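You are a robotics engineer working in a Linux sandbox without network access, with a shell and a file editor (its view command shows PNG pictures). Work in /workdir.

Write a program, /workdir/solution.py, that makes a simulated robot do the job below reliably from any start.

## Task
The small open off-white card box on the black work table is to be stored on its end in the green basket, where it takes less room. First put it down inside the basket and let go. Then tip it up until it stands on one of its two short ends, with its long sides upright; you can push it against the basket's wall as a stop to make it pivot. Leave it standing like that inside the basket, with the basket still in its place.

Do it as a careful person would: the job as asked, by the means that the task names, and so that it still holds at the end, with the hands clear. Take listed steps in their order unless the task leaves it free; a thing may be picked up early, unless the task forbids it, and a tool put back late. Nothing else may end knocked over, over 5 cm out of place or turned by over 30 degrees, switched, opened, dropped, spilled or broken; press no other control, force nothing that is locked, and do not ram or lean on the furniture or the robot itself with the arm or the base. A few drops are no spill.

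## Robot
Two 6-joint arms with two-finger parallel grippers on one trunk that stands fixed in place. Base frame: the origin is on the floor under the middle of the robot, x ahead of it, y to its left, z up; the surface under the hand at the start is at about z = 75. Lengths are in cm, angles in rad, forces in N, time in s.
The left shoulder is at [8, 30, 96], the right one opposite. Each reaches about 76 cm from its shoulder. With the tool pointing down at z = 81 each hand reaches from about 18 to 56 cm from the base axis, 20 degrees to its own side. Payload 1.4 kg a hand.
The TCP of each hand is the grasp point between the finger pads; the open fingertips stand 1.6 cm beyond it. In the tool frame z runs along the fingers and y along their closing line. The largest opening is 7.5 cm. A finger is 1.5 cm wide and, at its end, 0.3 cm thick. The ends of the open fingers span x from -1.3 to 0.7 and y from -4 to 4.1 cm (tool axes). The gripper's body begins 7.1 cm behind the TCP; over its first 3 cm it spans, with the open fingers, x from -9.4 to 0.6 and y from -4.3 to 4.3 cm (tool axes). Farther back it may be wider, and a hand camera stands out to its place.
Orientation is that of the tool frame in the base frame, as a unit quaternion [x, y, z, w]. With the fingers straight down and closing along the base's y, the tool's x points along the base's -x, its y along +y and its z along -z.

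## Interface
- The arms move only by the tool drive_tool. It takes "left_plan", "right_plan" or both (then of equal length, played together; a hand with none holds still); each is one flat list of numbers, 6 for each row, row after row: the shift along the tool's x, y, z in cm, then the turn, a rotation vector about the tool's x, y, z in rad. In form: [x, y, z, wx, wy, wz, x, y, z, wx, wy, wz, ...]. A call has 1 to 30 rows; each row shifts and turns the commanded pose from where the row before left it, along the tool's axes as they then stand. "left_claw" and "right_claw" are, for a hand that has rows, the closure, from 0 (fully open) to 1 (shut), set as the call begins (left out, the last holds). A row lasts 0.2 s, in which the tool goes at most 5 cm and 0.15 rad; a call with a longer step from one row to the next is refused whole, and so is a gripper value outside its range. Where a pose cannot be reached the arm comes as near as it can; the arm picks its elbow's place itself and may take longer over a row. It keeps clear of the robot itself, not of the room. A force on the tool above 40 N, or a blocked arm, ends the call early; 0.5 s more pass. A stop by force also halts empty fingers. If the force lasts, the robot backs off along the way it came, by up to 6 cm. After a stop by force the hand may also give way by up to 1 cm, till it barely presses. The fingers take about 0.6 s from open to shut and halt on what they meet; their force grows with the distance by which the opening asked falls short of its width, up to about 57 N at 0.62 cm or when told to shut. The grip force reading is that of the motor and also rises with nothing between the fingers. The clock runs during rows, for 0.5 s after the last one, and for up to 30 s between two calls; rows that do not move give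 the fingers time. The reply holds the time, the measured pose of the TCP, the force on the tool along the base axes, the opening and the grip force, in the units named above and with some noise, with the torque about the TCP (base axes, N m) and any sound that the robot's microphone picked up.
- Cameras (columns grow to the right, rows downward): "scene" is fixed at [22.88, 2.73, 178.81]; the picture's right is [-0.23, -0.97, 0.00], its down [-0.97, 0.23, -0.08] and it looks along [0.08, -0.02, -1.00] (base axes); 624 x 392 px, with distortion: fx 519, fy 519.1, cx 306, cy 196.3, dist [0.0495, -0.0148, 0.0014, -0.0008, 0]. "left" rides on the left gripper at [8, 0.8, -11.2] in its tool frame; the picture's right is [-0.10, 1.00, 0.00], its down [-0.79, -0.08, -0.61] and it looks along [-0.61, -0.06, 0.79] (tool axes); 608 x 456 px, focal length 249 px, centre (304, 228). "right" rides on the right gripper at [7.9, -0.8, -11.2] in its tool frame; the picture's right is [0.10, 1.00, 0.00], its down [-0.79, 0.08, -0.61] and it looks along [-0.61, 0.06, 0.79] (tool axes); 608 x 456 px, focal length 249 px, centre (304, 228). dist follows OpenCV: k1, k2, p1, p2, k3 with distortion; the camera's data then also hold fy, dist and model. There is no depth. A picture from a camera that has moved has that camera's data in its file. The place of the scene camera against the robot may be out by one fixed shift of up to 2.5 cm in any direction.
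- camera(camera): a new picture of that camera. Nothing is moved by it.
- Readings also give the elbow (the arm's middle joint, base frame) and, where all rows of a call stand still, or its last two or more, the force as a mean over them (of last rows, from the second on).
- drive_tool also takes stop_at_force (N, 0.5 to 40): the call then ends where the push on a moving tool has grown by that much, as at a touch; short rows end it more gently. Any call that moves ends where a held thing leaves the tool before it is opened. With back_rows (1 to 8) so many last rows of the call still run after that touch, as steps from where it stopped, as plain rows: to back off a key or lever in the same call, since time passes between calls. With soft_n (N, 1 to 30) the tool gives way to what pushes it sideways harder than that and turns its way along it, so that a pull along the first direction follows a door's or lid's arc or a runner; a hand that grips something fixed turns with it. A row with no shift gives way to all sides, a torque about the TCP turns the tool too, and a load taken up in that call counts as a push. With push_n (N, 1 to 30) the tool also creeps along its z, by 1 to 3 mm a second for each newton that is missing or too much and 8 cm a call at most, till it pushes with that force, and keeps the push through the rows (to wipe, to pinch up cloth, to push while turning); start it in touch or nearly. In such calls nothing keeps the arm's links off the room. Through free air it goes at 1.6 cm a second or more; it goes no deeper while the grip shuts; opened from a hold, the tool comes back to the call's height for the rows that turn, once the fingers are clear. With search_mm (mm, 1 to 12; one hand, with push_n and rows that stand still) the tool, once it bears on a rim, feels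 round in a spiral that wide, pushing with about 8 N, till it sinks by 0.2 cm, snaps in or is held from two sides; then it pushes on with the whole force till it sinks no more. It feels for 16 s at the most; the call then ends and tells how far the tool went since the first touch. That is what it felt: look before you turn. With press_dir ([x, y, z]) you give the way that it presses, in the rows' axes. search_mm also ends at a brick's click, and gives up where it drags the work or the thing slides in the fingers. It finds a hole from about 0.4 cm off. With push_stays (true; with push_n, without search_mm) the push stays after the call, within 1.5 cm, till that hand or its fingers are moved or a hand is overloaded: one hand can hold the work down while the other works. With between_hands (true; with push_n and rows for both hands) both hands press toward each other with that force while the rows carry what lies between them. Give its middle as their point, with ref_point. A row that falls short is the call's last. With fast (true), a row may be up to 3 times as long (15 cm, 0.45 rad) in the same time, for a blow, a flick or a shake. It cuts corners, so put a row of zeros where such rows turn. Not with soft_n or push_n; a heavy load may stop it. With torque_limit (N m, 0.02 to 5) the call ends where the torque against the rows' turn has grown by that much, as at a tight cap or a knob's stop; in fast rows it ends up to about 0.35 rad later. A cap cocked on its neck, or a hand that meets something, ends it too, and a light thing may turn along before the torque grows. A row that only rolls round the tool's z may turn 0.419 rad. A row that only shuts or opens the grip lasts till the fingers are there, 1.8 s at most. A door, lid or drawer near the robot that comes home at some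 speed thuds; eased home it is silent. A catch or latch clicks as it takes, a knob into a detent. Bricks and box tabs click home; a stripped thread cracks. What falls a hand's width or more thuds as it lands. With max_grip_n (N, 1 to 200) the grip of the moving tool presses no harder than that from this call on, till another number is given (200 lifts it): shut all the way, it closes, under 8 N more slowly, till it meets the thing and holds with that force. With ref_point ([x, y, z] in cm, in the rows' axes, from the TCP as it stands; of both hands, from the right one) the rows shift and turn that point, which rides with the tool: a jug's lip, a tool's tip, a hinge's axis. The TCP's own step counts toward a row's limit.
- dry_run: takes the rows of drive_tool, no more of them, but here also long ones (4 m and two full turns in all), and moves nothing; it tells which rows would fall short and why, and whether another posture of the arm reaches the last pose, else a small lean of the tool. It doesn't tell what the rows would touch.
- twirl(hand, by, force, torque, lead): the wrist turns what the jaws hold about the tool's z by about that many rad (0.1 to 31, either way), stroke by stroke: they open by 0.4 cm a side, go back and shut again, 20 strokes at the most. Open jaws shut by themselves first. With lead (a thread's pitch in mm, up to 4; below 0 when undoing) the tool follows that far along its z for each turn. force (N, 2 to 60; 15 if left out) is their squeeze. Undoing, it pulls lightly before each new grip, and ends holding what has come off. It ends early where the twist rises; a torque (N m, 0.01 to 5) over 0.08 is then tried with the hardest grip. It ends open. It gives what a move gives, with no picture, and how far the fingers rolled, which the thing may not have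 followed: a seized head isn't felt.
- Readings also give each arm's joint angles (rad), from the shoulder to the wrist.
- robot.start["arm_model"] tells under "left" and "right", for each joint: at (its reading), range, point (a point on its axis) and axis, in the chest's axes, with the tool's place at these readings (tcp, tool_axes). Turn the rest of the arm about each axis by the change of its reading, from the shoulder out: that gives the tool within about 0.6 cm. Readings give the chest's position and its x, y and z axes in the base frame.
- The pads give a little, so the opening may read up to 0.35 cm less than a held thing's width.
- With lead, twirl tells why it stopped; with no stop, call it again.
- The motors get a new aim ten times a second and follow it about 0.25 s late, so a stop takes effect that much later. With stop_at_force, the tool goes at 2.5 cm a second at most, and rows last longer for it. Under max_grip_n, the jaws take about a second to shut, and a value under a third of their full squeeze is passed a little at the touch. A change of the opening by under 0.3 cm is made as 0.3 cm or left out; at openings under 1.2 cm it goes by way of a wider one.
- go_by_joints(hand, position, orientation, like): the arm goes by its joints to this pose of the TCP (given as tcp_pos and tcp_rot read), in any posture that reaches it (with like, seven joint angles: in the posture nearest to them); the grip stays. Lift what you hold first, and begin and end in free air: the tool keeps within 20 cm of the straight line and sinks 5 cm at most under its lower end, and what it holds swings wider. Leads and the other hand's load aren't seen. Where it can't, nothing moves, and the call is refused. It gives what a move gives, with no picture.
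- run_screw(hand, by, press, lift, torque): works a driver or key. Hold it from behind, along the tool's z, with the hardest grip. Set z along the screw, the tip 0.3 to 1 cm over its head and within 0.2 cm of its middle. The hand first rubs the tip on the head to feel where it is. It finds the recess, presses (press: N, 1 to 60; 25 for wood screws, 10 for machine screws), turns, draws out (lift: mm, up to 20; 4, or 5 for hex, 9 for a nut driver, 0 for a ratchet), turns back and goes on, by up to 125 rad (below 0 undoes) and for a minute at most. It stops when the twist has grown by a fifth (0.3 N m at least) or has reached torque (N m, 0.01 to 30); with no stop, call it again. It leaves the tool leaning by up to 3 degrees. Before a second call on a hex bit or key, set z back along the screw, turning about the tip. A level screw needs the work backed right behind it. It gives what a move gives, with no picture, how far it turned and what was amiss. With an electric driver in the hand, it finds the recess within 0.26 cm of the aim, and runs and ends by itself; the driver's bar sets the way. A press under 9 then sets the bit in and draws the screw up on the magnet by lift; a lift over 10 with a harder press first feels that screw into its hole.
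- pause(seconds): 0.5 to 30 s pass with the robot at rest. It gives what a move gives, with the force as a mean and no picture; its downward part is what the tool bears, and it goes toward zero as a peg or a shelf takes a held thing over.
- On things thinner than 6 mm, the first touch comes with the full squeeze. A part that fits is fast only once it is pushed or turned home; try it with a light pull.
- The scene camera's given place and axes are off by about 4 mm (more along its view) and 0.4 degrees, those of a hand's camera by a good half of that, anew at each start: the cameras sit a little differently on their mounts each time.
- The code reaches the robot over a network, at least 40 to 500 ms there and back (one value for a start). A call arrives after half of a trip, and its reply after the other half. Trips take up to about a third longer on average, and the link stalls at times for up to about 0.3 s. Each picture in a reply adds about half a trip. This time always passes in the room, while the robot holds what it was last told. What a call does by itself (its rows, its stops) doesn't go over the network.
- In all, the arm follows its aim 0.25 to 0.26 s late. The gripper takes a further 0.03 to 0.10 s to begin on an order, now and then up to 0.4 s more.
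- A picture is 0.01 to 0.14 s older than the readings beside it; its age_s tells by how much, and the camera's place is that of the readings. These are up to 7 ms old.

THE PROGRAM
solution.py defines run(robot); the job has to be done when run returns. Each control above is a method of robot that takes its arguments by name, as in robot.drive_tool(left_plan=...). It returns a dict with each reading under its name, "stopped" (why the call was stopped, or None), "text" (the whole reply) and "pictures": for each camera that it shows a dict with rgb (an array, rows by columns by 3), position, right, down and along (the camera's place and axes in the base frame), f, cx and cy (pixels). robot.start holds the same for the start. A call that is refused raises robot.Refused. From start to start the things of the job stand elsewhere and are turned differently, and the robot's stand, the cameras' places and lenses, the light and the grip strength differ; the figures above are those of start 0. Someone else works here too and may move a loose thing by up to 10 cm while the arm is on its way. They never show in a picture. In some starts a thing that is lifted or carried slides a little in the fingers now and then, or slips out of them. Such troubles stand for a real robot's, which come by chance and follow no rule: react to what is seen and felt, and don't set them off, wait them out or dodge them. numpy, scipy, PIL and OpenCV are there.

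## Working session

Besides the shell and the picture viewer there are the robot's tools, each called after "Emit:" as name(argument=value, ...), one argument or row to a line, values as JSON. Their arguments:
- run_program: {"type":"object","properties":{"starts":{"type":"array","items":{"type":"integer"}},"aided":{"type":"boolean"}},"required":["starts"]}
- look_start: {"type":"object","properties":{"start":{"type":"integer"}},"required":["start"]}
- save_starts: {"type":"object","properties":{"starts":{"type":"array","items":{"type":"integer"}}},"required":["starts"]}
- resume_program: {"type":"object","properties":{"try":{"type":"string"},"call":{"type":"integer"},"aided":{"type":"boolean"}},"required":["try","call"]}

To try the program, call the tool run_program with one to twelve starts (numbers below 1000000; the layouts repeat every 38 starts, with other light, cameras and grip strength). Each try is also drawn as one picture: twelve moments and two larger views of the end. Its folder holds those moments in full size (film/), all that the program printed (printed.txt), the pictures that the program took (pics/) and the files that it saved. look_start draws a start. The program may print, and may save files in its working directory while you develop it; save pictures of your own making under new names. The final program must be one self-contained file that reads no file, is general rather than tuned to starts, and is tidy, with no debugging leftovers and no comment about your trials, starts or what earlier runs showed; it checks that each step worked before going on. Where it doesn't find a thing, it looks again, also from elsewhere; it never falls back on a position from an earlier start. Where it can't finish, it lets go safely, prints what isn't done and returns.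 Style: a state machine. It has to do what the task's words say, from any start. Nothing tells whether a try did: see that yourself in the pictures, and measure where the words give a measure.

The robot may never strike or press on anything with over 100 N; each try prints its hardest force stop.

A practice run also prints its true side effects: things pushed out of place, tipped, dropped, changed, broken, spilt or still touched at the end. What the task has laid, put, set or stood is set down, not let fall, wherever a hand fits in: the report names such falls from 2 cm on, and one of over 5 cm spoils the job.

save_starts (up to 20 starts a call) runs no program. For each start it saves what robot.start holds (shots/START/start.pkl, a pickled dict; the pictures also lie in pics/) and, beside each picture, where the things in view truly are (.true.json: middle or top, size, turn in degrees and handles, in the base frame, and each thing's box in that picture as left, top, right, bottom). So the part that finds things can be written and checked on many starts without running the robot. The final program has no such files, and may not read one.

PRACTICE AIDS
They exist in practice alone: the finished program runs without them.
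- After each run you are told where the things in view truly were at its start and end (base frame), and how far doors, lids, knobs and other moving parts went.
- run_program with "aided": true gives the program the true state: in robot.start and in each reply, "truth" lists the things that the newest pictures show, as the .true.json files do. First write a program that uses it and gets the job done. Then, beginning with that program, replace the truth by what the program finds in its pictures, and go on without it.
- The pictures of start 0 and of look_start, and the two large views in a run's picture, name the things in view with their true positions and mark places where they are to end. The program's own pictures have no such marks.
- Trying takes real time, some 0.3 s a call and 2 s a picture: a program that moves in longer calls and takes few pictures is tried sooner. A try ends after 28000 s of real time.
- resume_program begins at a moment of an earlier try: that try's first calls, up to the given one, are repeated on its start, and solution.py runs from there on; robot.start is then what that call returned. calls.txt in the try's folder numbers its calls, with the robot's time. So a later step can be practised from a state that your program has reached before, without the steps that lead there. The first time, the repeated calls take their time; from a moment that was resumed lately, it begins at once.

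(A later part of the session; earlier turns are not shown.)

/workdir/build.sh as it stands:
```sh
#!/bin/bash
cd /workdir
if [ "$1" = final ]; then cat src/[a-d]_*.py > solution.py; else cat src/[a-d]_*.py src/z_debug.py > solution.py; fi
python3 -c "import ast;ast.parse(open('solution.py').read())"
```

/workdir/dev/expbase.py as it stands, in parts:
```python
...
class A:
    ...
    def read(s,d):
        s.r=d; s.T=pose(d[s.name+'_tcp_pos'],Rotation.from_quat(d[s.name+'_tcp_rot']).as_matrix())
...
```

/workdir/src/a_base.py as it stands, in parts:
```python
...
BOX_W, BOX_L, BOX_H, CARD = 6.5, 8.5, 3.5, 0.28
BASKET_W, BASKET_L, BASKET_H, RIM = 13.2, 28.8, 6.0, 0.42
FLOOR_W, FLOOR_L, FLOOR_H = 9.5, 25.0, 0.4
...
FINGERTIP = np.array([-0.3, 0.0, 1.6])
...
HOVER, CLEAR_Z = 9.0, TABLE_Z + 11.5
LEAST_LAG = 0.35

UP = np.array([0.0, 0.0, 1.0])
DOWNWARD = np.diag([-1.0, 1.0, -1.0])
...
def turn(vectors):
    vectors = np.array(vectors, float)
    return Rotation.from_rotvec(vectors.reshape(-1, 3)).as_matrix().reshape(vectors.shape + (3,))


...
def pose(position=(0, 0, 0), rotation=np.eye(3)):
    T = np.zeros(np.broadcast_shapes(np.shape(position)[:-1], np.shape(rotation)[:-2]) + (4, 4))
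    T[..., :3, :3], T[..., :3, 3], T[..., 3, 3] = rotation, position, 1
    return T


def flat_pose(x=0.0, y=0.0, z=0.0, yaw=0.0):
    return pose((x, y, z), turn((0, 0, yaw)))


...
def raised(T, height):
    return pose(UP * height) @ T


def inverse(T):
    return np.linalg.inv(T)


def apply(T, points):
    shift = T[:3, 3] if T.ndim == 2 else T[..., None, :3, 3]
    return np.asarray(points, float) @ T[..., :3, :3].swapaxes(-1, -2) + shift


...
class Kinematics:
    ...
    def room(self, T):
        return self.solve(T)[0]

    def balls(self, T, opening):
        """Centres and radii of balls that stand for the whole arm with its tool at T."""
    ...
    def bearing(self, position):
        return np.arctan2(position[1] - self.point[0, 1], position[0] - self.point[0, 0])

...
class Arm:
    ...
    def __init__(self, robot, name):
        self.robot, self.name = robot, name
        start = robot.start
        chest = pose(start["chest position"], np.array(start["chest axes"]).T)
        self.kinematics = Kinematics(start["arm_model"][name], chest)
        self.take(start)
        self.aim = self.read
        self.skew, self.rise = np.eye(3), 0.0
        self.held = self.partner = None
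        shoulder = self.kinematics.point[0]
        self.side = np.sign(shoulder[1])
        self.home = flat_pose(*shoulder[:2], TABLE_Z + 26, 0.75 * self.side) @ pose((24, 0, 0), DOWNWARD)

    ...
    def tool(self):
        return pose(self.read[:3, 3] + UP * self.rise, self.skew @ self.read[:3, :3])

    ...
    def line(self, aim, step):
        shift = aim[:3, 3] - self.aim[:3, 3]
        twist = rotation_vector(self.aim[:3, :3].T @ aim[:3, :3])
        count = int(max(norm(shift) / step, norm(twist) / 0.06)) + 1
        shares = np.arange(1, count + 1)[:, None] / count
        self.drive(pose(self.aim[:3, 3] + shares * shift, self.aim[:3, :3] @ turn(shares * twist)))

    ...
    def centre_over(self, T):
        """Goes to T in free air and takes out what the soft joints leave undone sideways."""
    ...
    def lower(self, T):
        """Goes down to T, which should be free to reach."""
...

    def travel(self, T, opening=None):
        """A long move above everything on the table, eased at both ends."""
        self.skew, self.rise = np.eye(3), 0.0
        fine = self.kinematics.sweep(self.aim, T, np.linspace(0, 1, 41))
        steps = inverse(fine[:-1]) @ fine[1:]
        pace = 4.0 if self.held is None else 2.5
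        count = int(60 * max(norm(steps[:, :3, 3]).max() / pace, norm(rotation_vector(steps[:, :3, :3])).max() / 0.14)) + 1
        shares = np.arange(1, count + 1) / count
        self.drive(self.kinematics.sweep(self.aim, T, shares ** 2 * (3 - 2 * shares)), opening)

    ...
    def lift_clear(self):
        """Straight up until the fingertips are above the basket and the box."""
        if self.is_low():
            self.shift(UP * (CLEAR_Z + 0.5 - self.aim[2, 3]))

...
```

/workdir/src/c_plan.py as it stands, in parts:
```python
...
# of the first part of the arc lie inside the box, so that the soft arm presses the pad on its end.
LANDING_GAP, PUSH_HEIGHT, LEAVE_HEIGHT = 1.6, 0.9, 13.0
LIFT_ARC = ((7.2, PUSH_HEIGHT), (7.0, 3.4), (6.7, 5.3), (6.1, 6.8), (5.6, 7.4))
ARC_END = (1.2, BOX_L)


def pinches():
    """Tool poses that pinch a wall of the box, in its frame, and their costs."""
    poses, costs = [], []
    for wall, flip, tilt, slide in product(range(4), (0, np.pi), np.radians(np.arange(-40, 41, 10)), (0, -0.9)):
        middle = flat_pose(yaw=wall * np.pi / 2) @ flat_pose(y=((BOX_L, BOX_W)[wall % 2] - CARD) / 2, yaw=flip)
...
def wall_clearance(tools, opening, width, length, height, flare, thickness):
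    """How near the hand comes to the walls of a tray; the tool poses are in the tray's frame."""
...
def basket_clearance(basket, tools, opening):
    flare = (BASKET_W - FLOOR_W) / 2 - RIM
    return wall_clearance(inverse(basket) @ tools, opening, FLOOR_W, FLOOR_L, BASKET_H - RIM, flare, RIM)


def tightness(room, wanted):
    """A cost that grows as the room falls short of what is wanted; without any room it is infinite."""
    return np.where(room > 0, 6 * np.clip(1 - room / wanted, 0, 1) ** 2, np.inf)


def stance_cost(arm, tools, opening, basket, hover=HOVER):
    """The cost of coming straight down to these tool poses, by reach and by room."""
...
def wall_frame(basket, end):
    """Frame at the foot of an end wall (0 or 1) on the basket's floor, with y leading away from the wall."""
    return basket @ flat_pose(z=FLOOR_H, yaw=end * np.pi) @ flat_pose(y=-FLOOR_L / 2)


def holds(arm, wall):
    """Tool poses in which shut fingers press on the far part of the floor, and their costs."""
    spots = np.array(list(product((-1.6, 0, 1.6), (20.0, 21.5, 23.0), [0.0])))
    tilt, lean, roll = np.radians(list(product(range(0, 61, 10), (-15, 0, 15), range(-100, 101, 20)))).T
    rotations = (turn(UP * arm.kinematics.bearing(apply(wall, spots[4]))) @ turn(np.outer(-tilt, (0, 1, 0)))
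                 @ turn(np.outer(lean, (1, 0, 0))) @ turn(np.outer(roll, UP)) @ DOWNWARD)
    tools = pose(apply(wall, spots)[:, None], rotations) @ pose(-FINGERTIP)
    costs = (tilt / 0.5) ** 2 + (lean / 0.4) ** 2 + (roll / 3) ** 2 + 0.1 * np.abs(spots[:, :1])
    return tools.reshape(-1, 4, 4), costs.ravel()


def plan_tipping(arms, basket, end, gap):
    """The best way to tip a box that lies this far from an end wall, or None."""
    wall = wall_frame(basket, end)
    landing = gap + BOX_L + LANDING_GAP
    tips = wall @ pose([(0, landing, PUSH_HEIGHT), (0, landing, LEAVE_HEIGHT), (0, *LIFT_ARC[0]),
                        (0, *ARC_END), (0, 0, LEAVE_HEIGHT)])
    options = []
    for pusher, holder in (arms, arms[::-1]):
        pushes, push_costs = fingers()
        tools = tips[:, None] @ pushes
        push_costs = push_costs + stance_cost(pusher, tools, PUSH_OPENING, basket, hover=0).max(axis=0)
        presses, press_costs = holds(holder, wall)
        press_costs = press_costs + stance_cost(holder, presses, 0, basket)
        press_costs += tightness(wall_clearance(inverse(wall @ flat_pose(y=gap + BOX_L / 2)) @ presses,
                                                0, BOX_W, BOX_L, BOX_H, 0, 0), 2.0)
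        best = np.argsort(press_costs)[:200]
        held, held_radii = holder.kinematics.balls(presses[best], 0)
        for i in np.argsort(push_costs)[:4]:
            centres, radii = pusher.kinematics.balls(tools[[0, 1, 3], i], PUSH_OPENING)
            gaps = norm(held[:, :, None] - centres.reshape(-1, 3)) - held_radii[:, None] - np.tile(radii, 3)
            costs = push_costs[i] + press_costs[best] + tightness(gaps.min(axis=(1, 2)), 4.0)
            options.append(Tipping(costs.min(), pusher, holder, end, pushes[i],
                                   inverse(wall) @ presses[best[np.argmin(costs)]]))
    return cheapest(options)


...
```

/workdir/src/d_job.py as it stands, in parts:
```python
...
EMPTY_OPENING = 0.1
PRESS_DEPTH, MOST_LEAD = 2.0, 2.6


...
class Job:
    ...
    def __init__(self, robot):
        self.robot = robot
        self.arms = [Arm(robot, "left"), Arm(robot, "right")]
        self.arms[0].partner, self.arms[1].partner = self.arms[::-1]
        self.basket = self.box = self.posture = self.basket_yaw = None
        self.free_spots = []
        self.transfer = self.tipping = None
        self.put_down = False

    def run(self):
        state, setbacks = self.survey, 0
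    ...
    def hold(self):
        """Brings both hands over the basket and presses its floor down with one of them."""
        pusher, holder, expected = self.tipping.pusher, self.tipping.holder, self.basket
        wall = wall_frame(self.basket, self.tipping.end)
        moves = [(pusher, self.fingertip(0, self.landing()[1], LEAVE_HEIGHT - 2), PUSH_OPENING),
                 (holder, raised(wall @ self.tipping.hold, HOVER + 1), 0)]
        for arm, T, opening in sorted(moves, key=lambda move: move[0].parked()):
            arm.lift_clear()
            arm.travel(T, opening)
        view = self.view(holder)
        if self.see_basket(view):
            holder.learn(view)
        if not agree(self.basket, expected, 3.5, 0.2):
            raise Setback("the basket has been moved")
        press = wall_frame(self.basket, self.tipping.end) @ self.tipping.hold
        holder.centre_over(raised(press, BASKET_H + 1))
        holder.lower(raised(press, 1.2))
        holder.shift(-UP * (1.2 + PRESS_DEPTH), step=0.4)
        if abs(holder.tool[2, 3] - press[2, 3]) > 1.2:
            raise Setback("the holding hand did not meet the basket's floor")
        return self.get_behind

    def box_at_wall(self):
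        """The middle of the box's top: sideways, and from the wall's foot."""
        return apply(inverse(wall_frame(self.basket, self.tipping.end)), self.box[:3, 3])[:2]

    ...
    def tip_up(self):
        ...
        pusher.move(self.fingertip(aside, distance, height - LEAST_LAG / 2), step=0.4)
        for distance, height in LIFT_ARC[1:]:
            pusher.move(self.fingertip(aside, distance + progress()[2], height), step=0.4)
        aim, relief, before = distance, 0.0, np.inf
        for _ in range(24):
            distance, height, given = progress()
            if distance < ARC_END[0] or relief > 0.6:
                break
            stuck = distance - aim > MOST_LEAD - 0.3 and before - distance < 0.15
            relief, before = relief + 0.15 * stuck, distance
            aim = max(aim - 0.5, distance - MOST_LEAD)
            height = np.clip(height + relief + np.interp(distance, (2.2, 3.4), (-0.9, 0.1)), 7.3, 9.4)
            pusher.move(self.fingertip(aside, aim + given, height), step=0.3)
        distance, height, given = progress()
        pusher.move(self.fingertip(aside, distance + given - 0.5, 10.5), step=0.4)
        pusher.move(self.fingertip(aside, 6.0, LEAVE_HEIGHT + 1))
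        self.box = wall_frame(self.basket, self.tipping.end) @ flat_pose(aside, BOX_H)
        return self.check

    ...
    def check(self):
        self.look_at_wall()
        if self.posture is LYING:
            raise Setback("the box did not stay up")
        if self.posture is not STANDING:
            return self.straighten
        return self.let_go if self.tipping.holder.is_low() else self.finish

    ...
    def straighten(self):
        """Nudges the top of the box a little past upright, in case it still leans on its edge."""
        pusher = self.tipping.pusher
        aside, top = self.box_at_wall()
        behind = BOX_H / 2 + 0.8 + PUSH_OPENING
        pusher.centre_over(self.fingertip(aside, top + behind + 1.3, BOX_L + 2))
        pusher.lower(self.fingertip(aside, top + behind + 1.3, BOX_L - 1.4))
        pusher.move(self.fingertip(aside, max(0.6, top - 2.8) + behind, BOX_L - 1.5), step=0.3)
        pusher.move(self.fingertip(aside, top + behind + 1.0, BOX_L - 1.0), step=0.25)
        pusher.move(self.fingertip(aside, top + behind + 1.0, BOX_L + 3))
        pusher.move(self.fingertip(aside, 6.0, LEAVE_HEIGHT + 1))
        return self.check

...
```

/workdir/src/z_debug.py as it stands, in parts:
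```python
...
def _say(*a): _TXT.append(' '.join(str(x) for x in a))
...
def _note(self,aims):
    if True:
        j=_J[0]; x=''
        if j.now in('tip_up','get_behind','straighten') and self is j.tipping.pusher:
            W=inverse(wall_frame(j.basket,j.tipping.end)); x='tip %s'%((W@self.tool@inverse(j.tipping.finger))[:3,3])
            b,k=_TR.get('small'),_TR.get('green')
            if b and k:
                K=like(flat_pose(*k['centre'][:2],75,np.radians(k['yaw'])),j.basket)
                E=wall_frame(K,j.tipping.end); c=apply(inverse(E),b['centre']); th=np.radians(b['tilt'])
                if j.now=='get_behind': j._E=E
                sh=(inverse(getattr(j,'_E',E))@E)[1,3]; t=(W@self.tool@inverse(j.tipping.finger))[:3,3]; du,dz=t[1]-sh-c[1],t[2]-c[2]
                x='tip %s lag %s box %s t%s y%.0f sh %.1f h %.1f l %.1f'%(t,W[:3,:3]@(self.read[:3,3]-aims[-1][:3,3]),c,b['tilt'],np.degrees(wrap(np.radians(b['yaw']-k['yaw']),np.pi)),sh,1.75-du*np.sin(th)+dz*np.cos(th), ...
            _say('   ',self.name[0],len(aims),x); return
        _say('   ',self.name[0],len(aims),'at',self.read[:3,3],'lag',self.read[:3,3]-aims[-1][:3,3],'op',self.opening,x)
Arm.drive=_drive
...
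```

View /workdir/runs/013_start0/film.png

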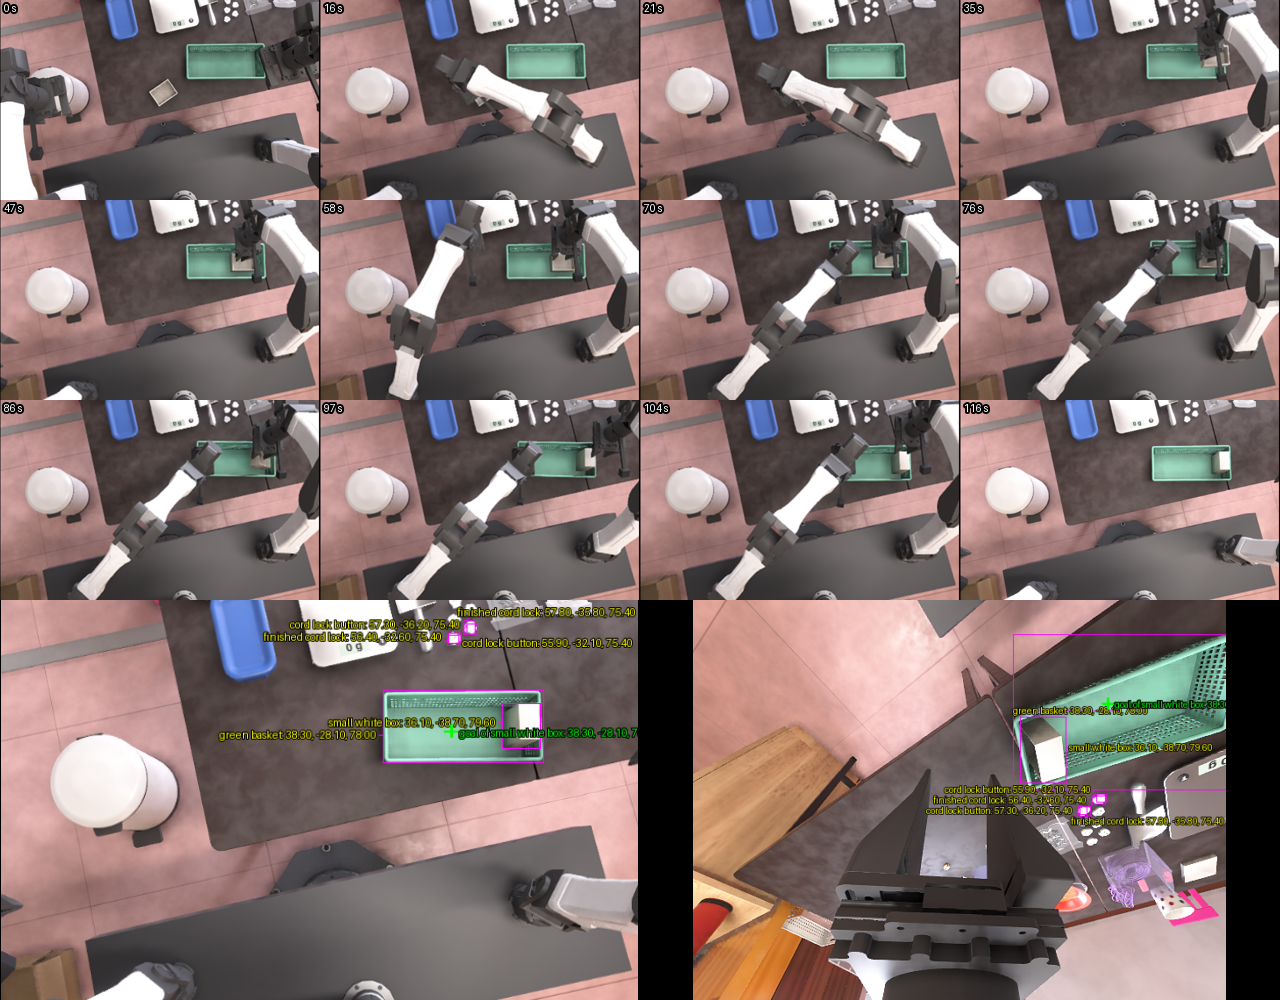

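```bash
cd /workdir; python3 - <<'E'
import re
def sub(f,a,b):
    s=open(f).read(); assert s.count(a)==1,(f,a,s.count(a)); open(f,'w').write(s.replace(a,b))
f='src/c_plan.py'
s=open(f).read()
a=s.index('def holds('); b=s.index('def plan_tipping(')
s=s[:a]+'''def holds(arm, basket, wall):
    """Tool poses in which shut fingers press on the floor and touch the far wall, and their costs."""
    aside, tilt, lean, roll = np.array(list(product((-1.6, 0, 1.6), np.radians(range(0, 61, 10)),
                                                    np.radians((-15, 0, 15)), np.radians(range(-100, 101, 20))))).T
    spots = apply(wall, np.outer(aside, (1, 0, 0)) + (0, FLOOR_L - 9, 0))
    rotations = (turn(UP * arm.kinematics.bearing(apply(wall, (0, FLOOR_L - 3, 0)))) @ turn(np.outer(-tilt, (0, 1, 0)))
                 @ turn(np.outer(lean, (1, 0, 0))) @ turn(np.outer(roll, UP)) @ DOWNWARD)
    tools = pose(spots, rotations) @ pose(-FINGERTIP)
    for _ in range(10):
        tools = pose(np.outer(basket_clearance(basket, tools, 0).clip(0), wall[:3, 1])) @ tools
    return tools, (tilt / 0.5) ** 2 + (lean / 0.4) ** 2 + (roll / 3) ** 2 + 0.1 * np.abs(aside)


'''+s[b:]
open(f,'w').write(s)
sub(f,'''        presses, press_costs = holds(holder, wall)
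        press_costs = press_costs + stance_cost(holder, presses, 0, basket)
        press_costs += tightness(wall_clearance(inverse(wall @ flat_pose(y=gap + BOX_L / 2)) @ presses,
                                                0, BOX_W, BOX_L, BOX_H, 0, 0), 2.0)
        best = np.argsort(press_costs)[:200]
        held, held_radii = holder.kinematics.balls(presses[best], 0)
''','''        presses, press_costs = holds(holder, basket, wall)
        landings = pose(-HOOK_GAP * wall[:3, 1]) @ presses
        press_costs = press_costs + stance_cost(holder, landings, 0, basket)
        press_costs += tightness(holder.kinematics.room(presses), 0.05)
        press_costs += tightness(wall_clearance(inverse(wall @ flat_pose(y=gap + BOX_L / 2)) @ landings,
                                                0, BOX_W, BOX_L, BOX_H, 0, 0), 2.0)
        best = np.argsort(press_costs)[:200]
        held, held_radii = holder.kinematics.balls(landings[best], 0)
''')
sub(f,'LANDING_GAP, PUSH_HEIGHT, LEAVE_HEIGHT = 1.6, 0.9, 13.0','LANDING_GAP, HOOK_GAP, PUSH_HEIGHT, LEAVE_HEIGHT = 1.6, 1.5, 1.0, 13.0')
sub(f,'(6.1, 6.8), (5.6, 7.4))','(6.2, 6.8), (5.8, 7.6))')
f='src/a_base.py'
sub(f,'''        self.held = self.partner = None
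''','''        self.held = self.partner = None
        self.way_out = []
''')
sub(f,'''        """Straight up until the fingertips are above the basket and the box."""
''','''        """Eases off what it presses, then goes straight up until the fingertips are above everything."""
        while self.way_out:
            self.line(self.way_out.pop(), step=0.6)
''')
sub(f,'''    def travel(self''','''    def press(self, T):
        """Goes to T and bears down there, without the sideways creep that a loaded arm has."""
        self.way_out = [raised(self.aim, 1.0)]
        self.shift((T[:3, 3] - self.tool[:3, 3]) * (1, 1, 0), step=0.5)
        self.way_out.append(raised(self.aim, 0.3))
        for drop in (self.tool[2, 3] - T[2, 3] + PRESS_DEPTH / 2, PRESS_DEPTH / 2, 0):
            self.shift((*(T[:2, 3] - self.tool[:2, 3]), -drop), step=0.4)

    def travel(self''')
sub(f,'LEAST_LAG = 0.35','LEAST_LAG, PRESS_DEPTH = 0.35, 2.0')
f='src/d_job.py'
sub(f,'PRESS_DEPTH, MOST_LEAD = 2.0, 2.6\n','')
sub(f,'''        press = wall_frame(self.basket, self.tipping.end) @ self.tipping.hold
        holder.centre_over(raised(press, BASKET_H + 1))
        holder.lower(raised(press, 1.2))
        holder.shift(-UP * (1.2 + PRESS_DEPTH), step=0.4)
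''','''        landing, press = (wall_frame(self.basket, self.tipping.end) @ flat_pose(y=shift) @ self.tipping.hold
                          for shift in (-HOOK_GAP, 0.3))
        holder.centre_over(raised(landing, BASKET_H + 1))
        holder.lower(raised(landing, 1.0))
        holder.press(press)
''')
sub(f,'raised(wall @ self.tipping.hold, HOVER + 1)','wall @ pose((0, -HOOK_GAP, HOVER + 1)) @ self.tipping.hold')
sub(f,'''            stuck = distance - aim > MOST_LEAD - 0.3 and before - distance < 0.15
            relief, before = relief + 0.15 * stuck, distance
            aim = max(aim - 0.5, distance - MOST_LEAD)
            height = np.clip(height + relief + np.interp(distance, (2.2, 3.4), (-0.9, 0.1)), 7.3, 9.4)
''','''            lead, climb = (np.interp(distance, ROLL_DISTANCES, values) for values in (ROLL_LEADS, ROLL_CLIMBS))
            stuck = distance - aim > lead - 0.3 and before - distance < 0.1
            relief, before = relief + 0.15 if stuck else max(relief - 0.15, 0), distance
            aim = max(aim - 0.5, distance - lead)
            height = np.clip(height + climb + relief, 7.3, 9.4)
''')
sub('src/c_plan.py','ARC_END = (1.2, BOX_L)\n','''ARC_END = (1.2, BOX_L)

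# In the rest of the arc the aim runs ahead of the fingertip, and above or below it, by its distance.
ROLL_DISTANCES = (2.2, 3.4, 5.5, 6.3)
ROLL_LEADS = (2.6, 2.6, 2.0, 1.4)
ROLL_CLIMBS = (-0.9, 0.1, 0.1, 0.5)
''')
sub(f,'''        if self.posture is not STANDING:
            return self.straighten
''','''        if self.posture.lean > (0.0 if self.nudges < 2 else 0.1):
            return self.straighten
''')
sub(f,'''        aside, top = self.box_at_wall()
''','''        self.nudges += 1
        aside, top = self.box_at_wall()
''')
sub(f,'''        self.put_down = False

''','''        self.put_down, self.nudges = False, 0

''')
sub('src/z_debug.py',"c,b['tilt'],np.deg","c,b['tilt'],np.deg")
sub('src/z_debug.py',"            _say('   ',self.name[0],len(aims),x); return","            _say('   ',self.name[0],len(aims),x,'hold',apply(W,self.partner.tool[:3,3])[1:]); return")
sub('src/z_debug.py',"'op',self.opening,x)","'op',self.opening,_TR['green']['centre'] if j.now in('hold','let_go') and 'green' in _TR else '')")
E
cat dev/t_p.py; ./build.sh
```

```text
from tools import *
def tilt(T): return np.degrees(np.arccos(np.clip(-T[2,2],-1,1)))
for s in eval(sys.argv[1]):
    d=pickle.load(open(f'shots/{s}/start.pkl','rb')); B,S=truth(s); A=arms(d); t=time.time()
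    spots=[(x,y) for x in range(28,45,4) for y in range(-12,25,4) if max(abs(apply(inverse(S),(x,y,75))[:2])-(6.6,14.4))>7]
    tr=plan_transfer(A,S,B,spots); out=f'{s} '
    if tr and not tr.in_basket:
        out+=f'RELAY {tr.arm.name} {tr.cost:.1f} tilt {tilt(tr.grip):.0f} to {tr.goal[:2,3]} '; tr=plan_transfer(A,S,tr.goal,spots)
    if not tr: print(out,'NONE',B[:2,3],S[:2,3]); continue
    y=apply(inverse(S),tr.goal[:3,3])[1]; end=int(y>0); gap=12.5-abs(y)-4.25
    tp=plan_tipping(A,S,end,gap+0.4)
    print(out,tr.arm.name,'%.1f tilt %.0f'%(tr.cost,tilt(tr.grip)),'long' if abs(tr.grip[0,3])>2.9 and abs(tr.grip[1,3])<2.5 else 'short','gap %.1f'%gap,'| push',tp.pusher.name,'%.1f tilt %.0f hold tilt %.0f'%(tp.cost,tilt(tp.finger),tilt(tp.hold)),apply(tp.hold,FINGERTIP)[:2],'%.1fs'%(time.time()-t))
```

```bash
cd /workdir; sed -i 's/plan_transfer(/plan_pick(/g' dev/t_p.py; python3 dev/t_p.py "range(38)"
```

```text
0  right 2.4 tilt 0 short gap 1.0 | push right 2.2 tilt 0 hold tilt 30 [-1.6 21.5] 3.5s
1  right 14.5 tilt 30 short gap 1.0 | push right 10.9 tilt 22 hold tilt 25 [ 1.6  20.28] 2.5s
2  left 4.5 tilt 30 short gap 1.0 | push right 1.3 tilt 0 hold tilt 30 [-0.   22.59] 2.5s
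3 RELAY left 7.6 tilt 0 to [ 28. -12.]  right 3.6 tilt 0 short gap 1.0 | push right 3.3 tilt 10 hold tilt 33 [-1.6  21.14] 5.6s
4  right 2.3 tilt 10 short gap 1.0 | push right 1.8 tilt 0 hold tilt 30 [-1.6 21.7] 3.2s
5 RELAY left 5.9 tilt 0 to [28.  4.]  right 1.6 tilt 0 short gap 1.0 | push right 1.4 tilt 0 hold tilt 20 [ 1.6  21.32] 5.6s
6  right 4.7 tilt 20 short gap 1.0 | push right 1.6 tilt 0 hold tilt 20 [ 0.   21.92] 2.6s
7  left 3.0 tilt 20 short gap 1.0 | push right 1.4 tilt 0 hold tilt 30 [-0.   22.37] 2.8s
8  left 5.2 tilt 30 short gap 1.0 | push right 1.1 tilt 0 hold tilt 30 [-0.   22.16] 2.5s
9 RELAY left 8.7 tilt 10 to [28.  4.]  right 3.5 tilt 0 short gap 1.0 | push right 3.3 tilt 10 hold tilt 20 [ 1.6  21.36] 5.0s
10  left 5.0 tilt 30 short gap 1.0 | push right 1.2 tilt 0 hold tilt 30 [ 0.   22.83] 2.6s
11  left 2.7 tilt 0 short gap 1.0 | push left 2.5 tilt 0 hold tilt 25 [ 1.6  22.17] 2.7s
12  left 7.2 tilt 0 short gap 1.0 | push left 6.9 tilt 22 hold tilt 25 [ 0.  21.3] 2.7s
13  right 3.0 tilt 20 short gap 1.0 | push right 1.5 tilt 0 hold tilt 20 [ 0.   22.19] 2.8s
14  left 7.9 tilt 10 short gap 1.0 | push right 7.4 tilt 22 hold tilt 18 [ 1.6  21.89] 2.8s
15  right 5.7 tilt 20 short gap 2.4 | push right 3.4 tilt 0 hold tilt 33 [-1.6  21.59] 2.5s
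16  right 4.6 tilt 20 short gap 1.0 | push right 1.5 tilt 0 hold tilt 20 [-0.  22.1] 2.8s
17  right 1.8 tilt 10 short gap 1.0 | push right 1.3 tilt 0 hold tilt 20 [-1.6 22. ] 2.5s
18 RELAY left 6.0 tilt 0 to [28. 12.]  right 2.0 tilt 0 short gap 1.0 | push right 1.8 tilt 0 hold tilt 33 [ 0.   21.84] 5.0s
19  right 4.7 tilt 0 short gap 1.0 | push right 1.6 tilt 0 hold tilt 20 [ 0.   21.92] 2.8s
20 RELAY left 5.2 tilt 0 to [28.  4.]  right 1.2 tilt 0 short gap 1.0 | push right 1.0 tilt 0 hold tilt 20 [-0.   22.08] 6.1s
21  right 3.6 tilt 10 long gap 1.0 | push right 1.3 tilt 0 hold tilt 20 [-1.6  22.51] 3.1s
22 RELAY left 6.8 tilt 0 to [ 28. -12.]  right 2.8 tilt 10 short gap 1.0 | push right 2.2 tilt 10 hold tilt 30 [-0.   21.79] 5.4s
23  right 5.4 tilt 30 short gap 1.0 | push right 2.2 tilt 0 hold tilt 30 [-0.   22.08] 2.3s
24  right 2.6 tilt 20 short gap 1.0 | push right 1.0 tilt 0 hold tilt 20 [-0.  22.1] 2.8s
25  right 8.6 tilt 30 short gap 2.4 | push right 5.0 tilt 0 hold tilt 30 [-0.   22.16] 3.8s
26 RELAY left 5.2 tilt 0 to [28.  8.]  right 1.2 tilt 0 short gap 1.0 | push right 1.0 tilt 0 hold tilt 20 [ 0.   22.06] 6.4s
27  right 5.3 tilt 30 short gap 1.0 | push right 2.0 tilt 0 hold tilt 33 [ 0.   21.59] 2.4s
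28  left 1.9 tilt 0 short gap 1.0 | push left 1.7 tilt 0 hold tilt 25 [ 1.6  21.72] 2.3s
29  left 6.6 tilt 30 short gap 1.0 | push right 3.2 tilt 10 hold tilt 25 [ 0.   21.37] 2.5s
30  right 2.5 tilt 10 short gap 1.0 | push right 2.0 tilt 0 hold tilt 33 [-0.   21.58] 2.4s
31  right 4.1 tilt 20 short gap 1.0 | push right 1.8 tilt 10 hold tilt 20 [-0.   20.94] 3.4s
32  left 2.8 tilt 0 short gap 1.0 | push left 2.6 tilt 10 hold tilt 25 [ 0.   21.51] 2.5s
33  left 6.3 tilt 10 short gap 1.0 | push left 5.3 tilt 10 hold tilt 18 [ 1.6  20.99] 2.4s
34 RELAY left 6.8 tilt 0 to [ 28. -12.]  right 2.8 tilt 0 short gap 1.0 | push right 2.6 tilt 0 hold tilt 20 [-0.  21.9] 5.3s
35  left 2.0 tilt 0 short gap 1.0 | push left 1.8 tilt 0 hold tilt 30 [ 0.   22.28] 2.5s
36 RELAY left 6.5 tilt 0 to [ 28. -12.]  right 2.5 tilt 0 short gap 1.0 | push right 2.3 tilt 0 hold tilt 20 [-0.   21.93] 5.1s
37  right 2.9 tilt 10 short gap 1.0 | push right 1.5 tilt 0 hold tilt 20 [-0.   22.17] 2.5s
```

Emit:
run_program(
  starts=[0],
  aided=true,
)

```text
start 0: the program ran to its end; ended at 489 s after 267 calls; force stops 0; side effects: green basket was pushed out of place; picture: runs/014_start0/film.png
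truly, at the start (base frame, cm): small white box middle [33.5, -1.9, 76.7], turned 22.0 degrees; green basket top [39.4, -26.3, 75.4], turned 168.0 degrees; green basket middle [39.4, -26.3, 78.0], turned 168.0 degrees; cord lock button middle [55.9, -32.1, 75.4], slid to -0.0 (shut 0.0, open 0.4); finished cord lock middle [56.4, -32.6, 75.4], turned -134.0 degrees; cord lock button middle [57.3, -36.2, 75.4], slid to -0.0 (shut 0.0, open 0.4); finished cord lock middle [57.8, -35.8, 75.4], turned -51.0 degrees; finished cord lock middle [59.6, -33.4, 75.4], turned 119.0 degrees; cord lock button middle [60.2, -33.1, 75.4], slid to -0.0 (shut 0.0, open 0.4); bench scale tare button middle [58.4, -18.5, 76.9], slid to -0.0 (shut 0.0, open 0.2); finished cord lock middle [60.9, -36.8, 75.4], turned 81.0 degrees; cord lock button middle [61.5, -36.9, 75.4], slid to -0.0 (shut 0.0, open 0.4)
truly, at the end (base frame, cm): small white box middle [40.2, -25.2, 79.6], turned -13.0 degrees; green basket top [43.7, -15.0, 75.4], turned 166.0 degrees; green basket middle [43.7, -15.0, 78.0], turned 166.0 degrees; cord lock button middle [57.3, -36.2, 75.4], slid to -0.0 (shut 0.0, open 0.4); cord lock button middle [55.9, -32.1, 75.4], slid to -0.0 (shut 0.0, open 0.4); finished cord lock middle [56.4, -32.6, 75.4], turned -134.0 degrees; finished cord lock middle [57.8, -35.8, 75.4], turned -51.0 degrees
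truly, parts that move: cord lock button slides from 0 (shut) to 4 (open) mm: -0 at the start, -0 to -0 on the way, -0 at the end; bench scale tare button slides from 0 (shut) to 2 (open) mm: -0 at the start, -0 to -0 on the way, -0 at the end
check: the box did not stay up
check: the box did not stay up
check: the box did not stay up
check: the box did not stay up
check: the box did not stay up
Done: the box stands on its end in the basket.
surv plan appr pinc carr set_ plan hold get_ tip_ chec ! reco surv plan hold get_ tip_ chec ! reco surv plan hold get_ tip_ chec ! reco surv plan hold get_ tip_ chec ! reco surv plan hold get_ tip_ chec ! reco surv plan hold get_ tip_ chec let_ chec fini
```

```bash
cd /workdir; sed -n '/\] hold/,$p' runs/014_start0/trace.txt | grep -v "fit lean" | head -110
```

```text
[22] hold box (38.1 -33.3 75.4 y-16) bk (39.8 -26.3 75.0 y164)
    r 1 at [ 38.69 -29.3   87.77] lag [ 0.13  0.09 -0.23] op 3.97 [39.4, -26.3, 78.0]
    l 40 at [ 39.78 -17.65  87.32] lag [0.26 0.12 0.65] op 0.0 [39.4, -26.3, 78.0]
  pic 6 left TRUE box [38.2, -33.4, 77.1] -12.0 t0 bk [39.4, -26.3, 78.0] 168.0 t0
    fit basket (38.2 -28.0 75.0 y166) sup 0.92 seen 0.86 dbt 0.02 hol 0.00 miss 0.29 err [ 2.02  2.8  -0.75]
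    l 4 at [ 37.83 -19.33  83.82] lag [ 0.06  0.22 -0.6 ] op 0.0 [39.4, -26.3, 78.0]
    l 10 at [ 38.01 -20.03  79.12] lag [ 0.3  -0.25  1.05] op 0.0 [39.4, -26.3, 78.0]
    l 1 at [ 37.77 -19.66  78.09] lag [ 0.3  -0.36  0.72] op 0.0 [39.5, -26.4, 78.0]
    l 4 at [ 38.09 -18.62  78.1 ] lag [ 0.19 -1.18  0.73] op 0.0 [39.5, -25.7, 78.0]
    l 5 at [ 38.27 -18.67  77.94] lag [ 0.25 -2.04  2.25] op 0.0 [39.6, -25.8, 78.0]
    l 4 at [ 38.3  -18.57  77.87] lag [ 0.35 -2.8   3.18] op 0.0 [39.7, -25.9, 78.0]
    l 2 at [ 38.45 -18.2   77.91] lag [ 0.59 -3.2   3.22] op 0.0 [40.0, -25.5, 78.0]
[33] get_behind box (38.1 -33.3 75.4 y-16) bk (38.2 -28.0 75.0 y166)
  pic 7 right TRUE box [38.8, -32.6, 77.1] -12.0 t0 bk [40.0, -25.5, 78.0] 168.0 t0
    fit basket (40.4 -25.6 75.0 y164) sup 0.93 seen 0.63 dbt 0.03 hol 0.00 miss 0.18 err [-0.32 -0.28 -0.04]
    fit lying (38.7 -32.6 75.4 y165) sup 1.00 seen 0.93 dbt 0.03 hol 0.95 miss 0.28 err [-0.45 -0.25 -0.01]
    r 5 tip [ 0.58 10.94  7.01] lag [ 0.27 -0.14  0.51] box [0.3  5.31 1.7 ] t0 y0 sh 0.0 h 7.1 l 5.6 hold [19.23  1.76]
    r 1 tip [ 0.2  11.14  6.79] lag [ 0.18 -0.08  0.28] box [0.3  5.31 1.7 ] t0 y0 sh 0.0 h 6.8 l 5.8 hold [19.24  1.76]
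    r 9 tip [ 0.32 11.23  1.18] lag [0.2  0.07 0.52] box [0.3  5.31 1.7 ] t0 y0 sh 0.0 h 1.2 l 5.9 hold [19.25  1.76]
    r 1 tip [ 0.34 11.11  1.  ] lag [0.23 0.09 0.52] box [0.3  5.31 1.7 ] t0 y0 sh 0.0 h 1.1 l 5.8 hold [19.26  1.76]
[38] tip_up box (38.9 -32.6 75.4 y-13) bk (40.2 -25.5 75.0 y167)
    r 10 tip [0.35 8.22 0.82] lag [ 0.06  0.98 -0.05] box [0.34 4.19 1.8 ] t1 y0 sh 0.0 h 0.7 l 4.0 hold [19.24  1.75]
    r 7 tip [0.22 7.9  2.9 ] lag [-0.07  0.88 -0.56] box [0.32 3.78 2.8 ] t14 y0 sh 0.0 h 0.8 l 4.0 hold [19.24  1.75]
    r 5 tip [0.25 7.77 4.97] lag [-0.05  1.03 -0.4 ] box [0.32 3.78 3.9 ] t28 y0 sh 0.0 h 0.8 l 4.0 hold [19.24  1.75]
    r 4 tip [0.24 7.3  6.57] lag [-0.05  1.07 -0.3 ] box [0.34 3.68 4.7 ] t38 y0 sh 0.0 h 1.0 l 4.0 hold [19.24  1.75]
    r 3 tip [0.15 6.11 7.35] lag [-0.14  0.31 -0.28] box [0.28 5.4  1.7 ] t0 y0 sh 0.0 h 7.4 l 0.7 hold [19.24  1.75]
    r 2 tip [0.04 5.52 7.4 ] lag [-0.24  0.23 -0.37] box [0.3  5.31 1.7 ] t0 y0 sh 0.1 h 7.5 l 0.1 hold [19.25  1.75]
    r 2 tip [0.08 5.06 7.39] lag [-0.19  0.26 -0.15] box [0.3  5.31 1.7 ] t0 y0 sh 0.1 h 7.4 l -0.3 hold [19.26  1.76]
    r 2 tip [0.15 4.61 7.38] lag [-0.13  0.29 -0.12] box [0.3  5.31 1.7 ] t0 y0 sh 0.1 h 7.4 l -0.8 hold [19.27  1.75]
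    r 2 tip [0.16 4.15 7.38] lag [-0.13  0.32 -0.11] box [0.3  5.31 1.7 ] t0 y0 sh 0.1 h 7.4 l -1.3 hold [19.27  1.75]
    r 2 tip [0.2  3.57 7.39] lag [-0.08  0.25 -0.1 ] box [0.3  5.31 1.7 ] t0 y0 sh 0.1 h 7.4 l -1.8 hold [19.28  1.74]
    r 2 tip [0.15 3.06 7.37] lag [-0.13  0.22 -0.13] box [0.4  5.33 1.7 ] t0 y0 sh 0.1 h 7.4 l -2.4 hold [19.29  1.74]
    r 2 tip [0.15 2.59 7.29] lag [-0.13  0.24 -0.03] box [0.4  5.33 1.7 ] t0 y0 sh 0.1 h 7.3 l -2.8 hold [19.3   1.74]
    r 2 tip [0.18 2.19 7.26] lag [-0.11  0.34 -0.06] box [0.4  5.33 1.7 ] t0 y0 sh 0.1 h 7.3 l -3.2 hold [19.34  1.74]
    r 2 tip [0.19 1.65 7.26] lag [-0.09  0.26 -0.06] box [0.4  5.33 1.7 ] t0 y0 sh 0.1 h 7.3 l -3.8 hold [19.34  1.74]
    r 2 tip [0.16 1.16 7.28] lag [-0.13  0.27 -0.04] box [0.3  5.31 1.7 ] t0 y0 sh 0.1 h 7.3 l -4.3 hold [19.35  1.74]
    r 9 tip [-0.13  1.01 10.  ] lag [-0.4   0.33 -0.52] box [0.28 5.4  1.7 ] t0 y0 sh 0.1 h 10.0 l -4.5 hold [19.37  1.74]
    r 7 tip [ 0.02  6.09 13.59] lag [-0.24  0.08 -0.42] box [0.28 5.4  1.7 ] t0 y0 sh 0.1 h 13.6 l 0.6 hold [19.38  1.74]
[55] check box (38.5 -34.3 75.4 y-13) bk (40.2 -25.5 75.0 y167)
  pic 8 right TRUE box [38.9, -32.4, 77.1] -12.0 t0 bk [40.1, -25.4, 78.0] 168.0 t0
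    fit basket (40.7 -25.3 75.0 y165) sup 0.92 seen 0.69 dbt 0.03 hol 0.00 miss 0.20 err [ 0.02 -0.12  0.02]
    fit lying (39.0 -32.3 75.4 y165) sup 1.00 seen 1.00 dbt 0.04 hol 0.86 miss 0.13 err [0.06 0.05 0.04]
  !! Setback('the box did not stay up')
[56] recover box (38.9 -32.3 75.4 y-13) bk (40.3 -25.2 75.0 y167)
    l 7 at [ 38.17 -17.46  78.26] lag [ 0.27 -0.02  0.59] op 0.0 
    l 4 at [ 37.79 -19.42  79.15] lag [ 0.32 -0.12  0.78] op 0.0 
    l 9 at [ 37.37 -19.16  85.99] lag [-0.1   0.14 -1.01] op 0.0 
[59] survey box (38.9 -32.3 75.4 y-13) bk (40.3 -25.2 75.0 y167)
    l 41 at [ 23.88  46.26 100.86] lag [ 0.31 -0.11 -0.14] op 0.0 
    r 10 at [ 23.73 -46.25 100.73] lag [ 0.14  0.1  -0.27] op 3.97 
  pic 9 scene TRUE box [38.9, -31.5, 77.1] -12.0 t0 bk [40.1, -24.4, 78.0] 168.0 t0
    fit basket (39.6 -25.3 75.0 y167) sup 1.00 seen 1.00 dbt 0.09 hol 0.00 miss 0.27 err [ 0.06 -0.01 -1.43]
    fit lying (38.3 -32.3 75.4 y168) sup 1.00 seen 1.00 dbt 0.13 hol 1.00 miss 0.56 err [ 0.06 -0.01 -1.49]
[63] plan box (38.3 -32.3 75.4 y-12) bk (39.6 -25.3 75.0 y167)
[63] hold box (38.3 -32.3 75.4 y-12) bk (39.6 -25.3 75.0 y167)
    r 12 at [ 38.47 -28.35  88.27] lag [-0.14  0.03  0.27] op 3.97 [40.1, -24.4, 78.0]
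    l 39 at [ 39.01 -16.91  87.28] lag [ 0.08 -0.01  0.61] op 0.0 [40.1, -24.4, 78.0]
  pic 10 left TRUE box [38.9, -31.5, 77.1] -12.0 t0 bk [40.1, -24.4, 78.0] 168.0 t0
    fit basket (39.0 -26.2 75.0 y166) sup 0.93 seen 0.86 dbt 0.02 hol 0.00 miss 0.26 err [ 1.95  2.67 -0.73]
    l 3 at [ 38.41 -17.66  84.09] lag [-0.04  0.14 -0.31] op 0.0 [40.1, -24.4, 78.0]
    l 10 at [ 38.66 -18.24  79.08] lag [ 0.17 -0.31  1.03] op 0.0 [40.1, -24.4, 78.0]
    l 1 at [ 38.33 -17.84  78.08] lag [ 0.04 -0.35  0.71] op 0.0 [40.1, -24.4, 78.0]
    l 4 at [ 38.82 -17.04  78.02] lag [-0.01 -1.35  0.65] op 0.0 [40.2, -24.0, 78.0]
    l 5 at [ 38.91 -16.95  77.85] lag [ 0.02 -2.25  2.1 ] op 0.0 [40.3, -24.0, 78.0]
    l 4 at [ 38.98 -16.85  77.85] lag [ 0.13 -3.05  3.1 ] op 0.0 [40.4, -24.1, 78.0]
    l 3 at [ 39.3  -16.3   77.86] lag [ 0.55 -3.31  3.11] op 0.0 [40.7, -23.6, 78.0]
[74] get_behind box (38.3 -32.3 75.4 y-12) bk (39.0 -26.2 75.0 y166)
  pic 11 right TRUE box [39.5, -30.7, 77.1] -13.0 t0 bk [40.7, -23.6, 78.0] 167.0 t0
    fit basket (41.2 -23.5 75.0 y164) sup 0.92 seen 0.61 dbt 0.03 hol 0.00 miss 0.25 err [-0.38 -0.29  0.01]
    fit lying (39.4 -30.6 75.4 y-16) sup 1.00 seen 0.93 dbt 0.03 hol 0.86 miss 0.22 err [-0.51 -0.2   0.06]
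    r 6 tip [ 0.42 10.93  7.03] lag [ 0.17 -0.11  0.53] box [0.43 5.31 1.7 ] t0 y0 sh 0.0 h 7.1 l 5.6 hold [19.08  1.73]
    r 9 tip [ 0.36 11.13  1.26] lag [ 0.27 -0.03  0.61] box [0.43 5.31 1.7 ] t0 y0 sh 0.0 h 1.3 l 5.8 hold [19.1   1.73]
    r 1 tip [ 0.32 11.14  0.92] lag [0.35 0.06 0.52] box [0.43 5.31 1.7 ] t0 y0 sh 0.0 h 1.0 l 5.8 hold [19.1   1.73]
[78] tip_up box (39.6 -30.6 75.4 y-13) bk (40.9 -23.4 75.0 y167)
    r 10 tip [0.01 8.07 0.63] lag [-0.21  0.85 -0.22] box [0.5 4.1 1.8] t1 y0 sh 0.0 h 0.5 l 4.0 hold [19.1   1.72]
    r 7 tip [-0.03  7.85  2.98] lag [-0.25  0.82 -0.46] box [0.47 3.78 3.  ] t17 y0 sh 0.0 h 0.5 l 3.9 hold [19.1   1.72]
    r 5 tip [0.   7.72 4.99] lag [-0.22  0.97 -0.36] box [0.38 3.76 4.  ] t30 y0 sh 0.0 h 0.6 l 3.9 hold [19.1   1.72]
    r 4 tip [-0.    7.31  6.6 ] lag [-0.23  1.07 -0.25] box [0.42 3.57 4.8 ] t40 y0 sh 0.0 h 0.7 l 4.0 hold [19.1   1.72]
    r 3 tip [-0.11  6.06  7.11] lag [-0.33  0.26 -0.49] box [0.03 4.81 1.7 ] t0 y4 sh 0.0 h 7.2 l 1.2 hold [19.11  1.72]
    r 2 tip [-0.03  5.63  7.11] lag [-0.24  0.31 -0.38] box [0.01 4.91 1.7 ] t0 y4 sh 0.0 h 7.2 l 0.7 hold [19.11  1.75]
    r 2 tip [0.07 5.15 7.18] lag [-0.15  0.33 -0.12] box [0.01 4.91 1.7 ] t0 y4 sh 0.0 h 7.2 l 0.2 hold [19.12  1.72]
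    r 2 tip [0.14 4.59 7.15] lag [-0.08  0.26 -0.15] box [0.01 4.91 1.7 ] t0 y4 sh 0.0 h 7.2 l -0.3 hold [19.13  1.72]
    r 2 tip [0.19 4.14 7.16] lag [-0.03  0.3  -0.14] box [0.01 4.91 1.7 ] t0 y4 sh 0.0 h 7.2 l -0.8 hold [19.14  1.72]
    r 2 tip [0.14 3.67 7.18] lag [-0.08  0.32 -0.12] box [0.01 4.91 1.7 ] t0 y4 sh 0.0 h 7.2 l -1.3 hold [19.14  1.72]
    r 2 tip [0.11 3.18 7.2 ] lag [-0.12  0.33 -0.1 ] box [0.01 4.91 1.7 ] t0 y4 sh 0.0 h 7.2 l -1.8 hold [19.15  1.72]
    r 2 tip [0.09 2.64 7.22] lag [-0.14  0.28 -0.08] box [0.01 4.91 1.7 ] t0 y4 sh 0.0 h 7.3 l -2.3 hold [19.15  1.73]
    r 2 tip [0.11 2.13 7.22] lag [-0.12  0.28 -0.08] box [0.01 4.91 1.7 ] t0 y4 sh 0.0 h 7.3 l -2.8 hold [19.15  1.73]
    r 2 tip [0.07 1.66 7.19] lag [-0.16  0.31 -0.11] box [0.01 4.91 1.7 ] t0 y4 sh 0.0 h 7.2 l -3.3 hold [19.16  1.73]
    r 2 tip [0.09 1.24 7.21] lag [-0.13  0.37 -0.09] box [0.01 4.91 1.7 ] t0 y4 sh 0.0 h 7.3 l -3.7 hold [19.16  1.73]
    r 9 tip [-0.08  1.07 10.11] lag [-0.3   0.32 -0.39] box [0.03 4.81 1.7 ] t0 y4 sh 0.1 h 10.2 l -3.9 hold [19.18  1.73]
    r 7 tip [-0.17  6.01 13.72] lag [-0.38  0.   -0.28] box [0.03 4.81 1.7 ] t0 y4 sh 0.1 h 13.8 l 1.1 hold [19.19  1.73]
[95] check box (39.2 -32.2 75.4 y-13) bk (40.9 -23.4 75.0 y167)
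  pic 12 right TRUE box [39.1, -30.9, 77.1] -9.0 t0 bk [40.8, -23.4, 78.0] 167.0 t0
    fit basket (41.4 -23.3 75.0 y164) sup 0.92 seen 0.68 dbt 0.03 hol 0.00 miss 0.20 err [ 0.08 -0.04  0.04]
    fit lying (39.2 -30.7 75.4 y167) sup 1.00 seen 1.00 dbt 0.04 hol 0.82 miss 0.21 err [-0.05 -0.01  0.07]
  !! Setback('the box did not stay up')
[96] recover box (39.1 -30.6 75.4 y-9) bk (40.9 -23.1 75.0 y167)
    l 7 at [ 38.91 -15.77  78.1 ] lag [ 0.08 -0.08  0.43] op 0.0 
    l 4 at [ 38.36 -17.7   78.89] lag [ 0.07 -0.21  0.52] op 0.0 
    l 9 at [ 38.09 -17.34  85.77] lag [-0.2   0.15 -1.23] op 0.0 
[99] survey box (39.1 -30.6 75.4 y-9) bk (40.9 -23.1 75.0 y167)
    l 40 at [ 23.68  46.29 100.8 ] lag [ 0.11 -0.08 -0.2 ] op 0.0 
    r 11 at [ 23.8  -46.25 100.86] lag [ 0.21  0.1  -0.14] op 3.97 
  pic 13 scene TRUE box [39.1, -29.9, 77.1] -9.0 t0 bk [40.8, -22.4, 78.0] 167.0 t0
    fit basket (40.3 -23.2 75.0 y-13) sup 1.00 seen 1.00 dbt 0.09 hol 0.00 miss 0.21 err [ 0.05 -0.01 -1.51]
    fit lying (38.5 -30.6 75.4 y170) sup 1.00 seen 1.00 dbt 0.13 hol 0.91 miss 0.44 err [ 0.06 -0.   -1.56]
[103] plan box (38.5 -30.6 75.4 y-10) bk (40.3 -23.2 75.0 y167)
[103] hold box (38.5 -30.6 75.4 y-10) bk (40.3 -23.2 75.0 y167)
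    r 13 at [ 38.78 -26.87  88.27] lag [-0.41 -0.09  0.27] op 3.97 [40.8, -22.4, 78.0]
    l 38 at [ 41.47 -14.72  87.11] lag [0.07 0.09 0.47] op 0.0 [40.8, -22.4, 78.0]
```

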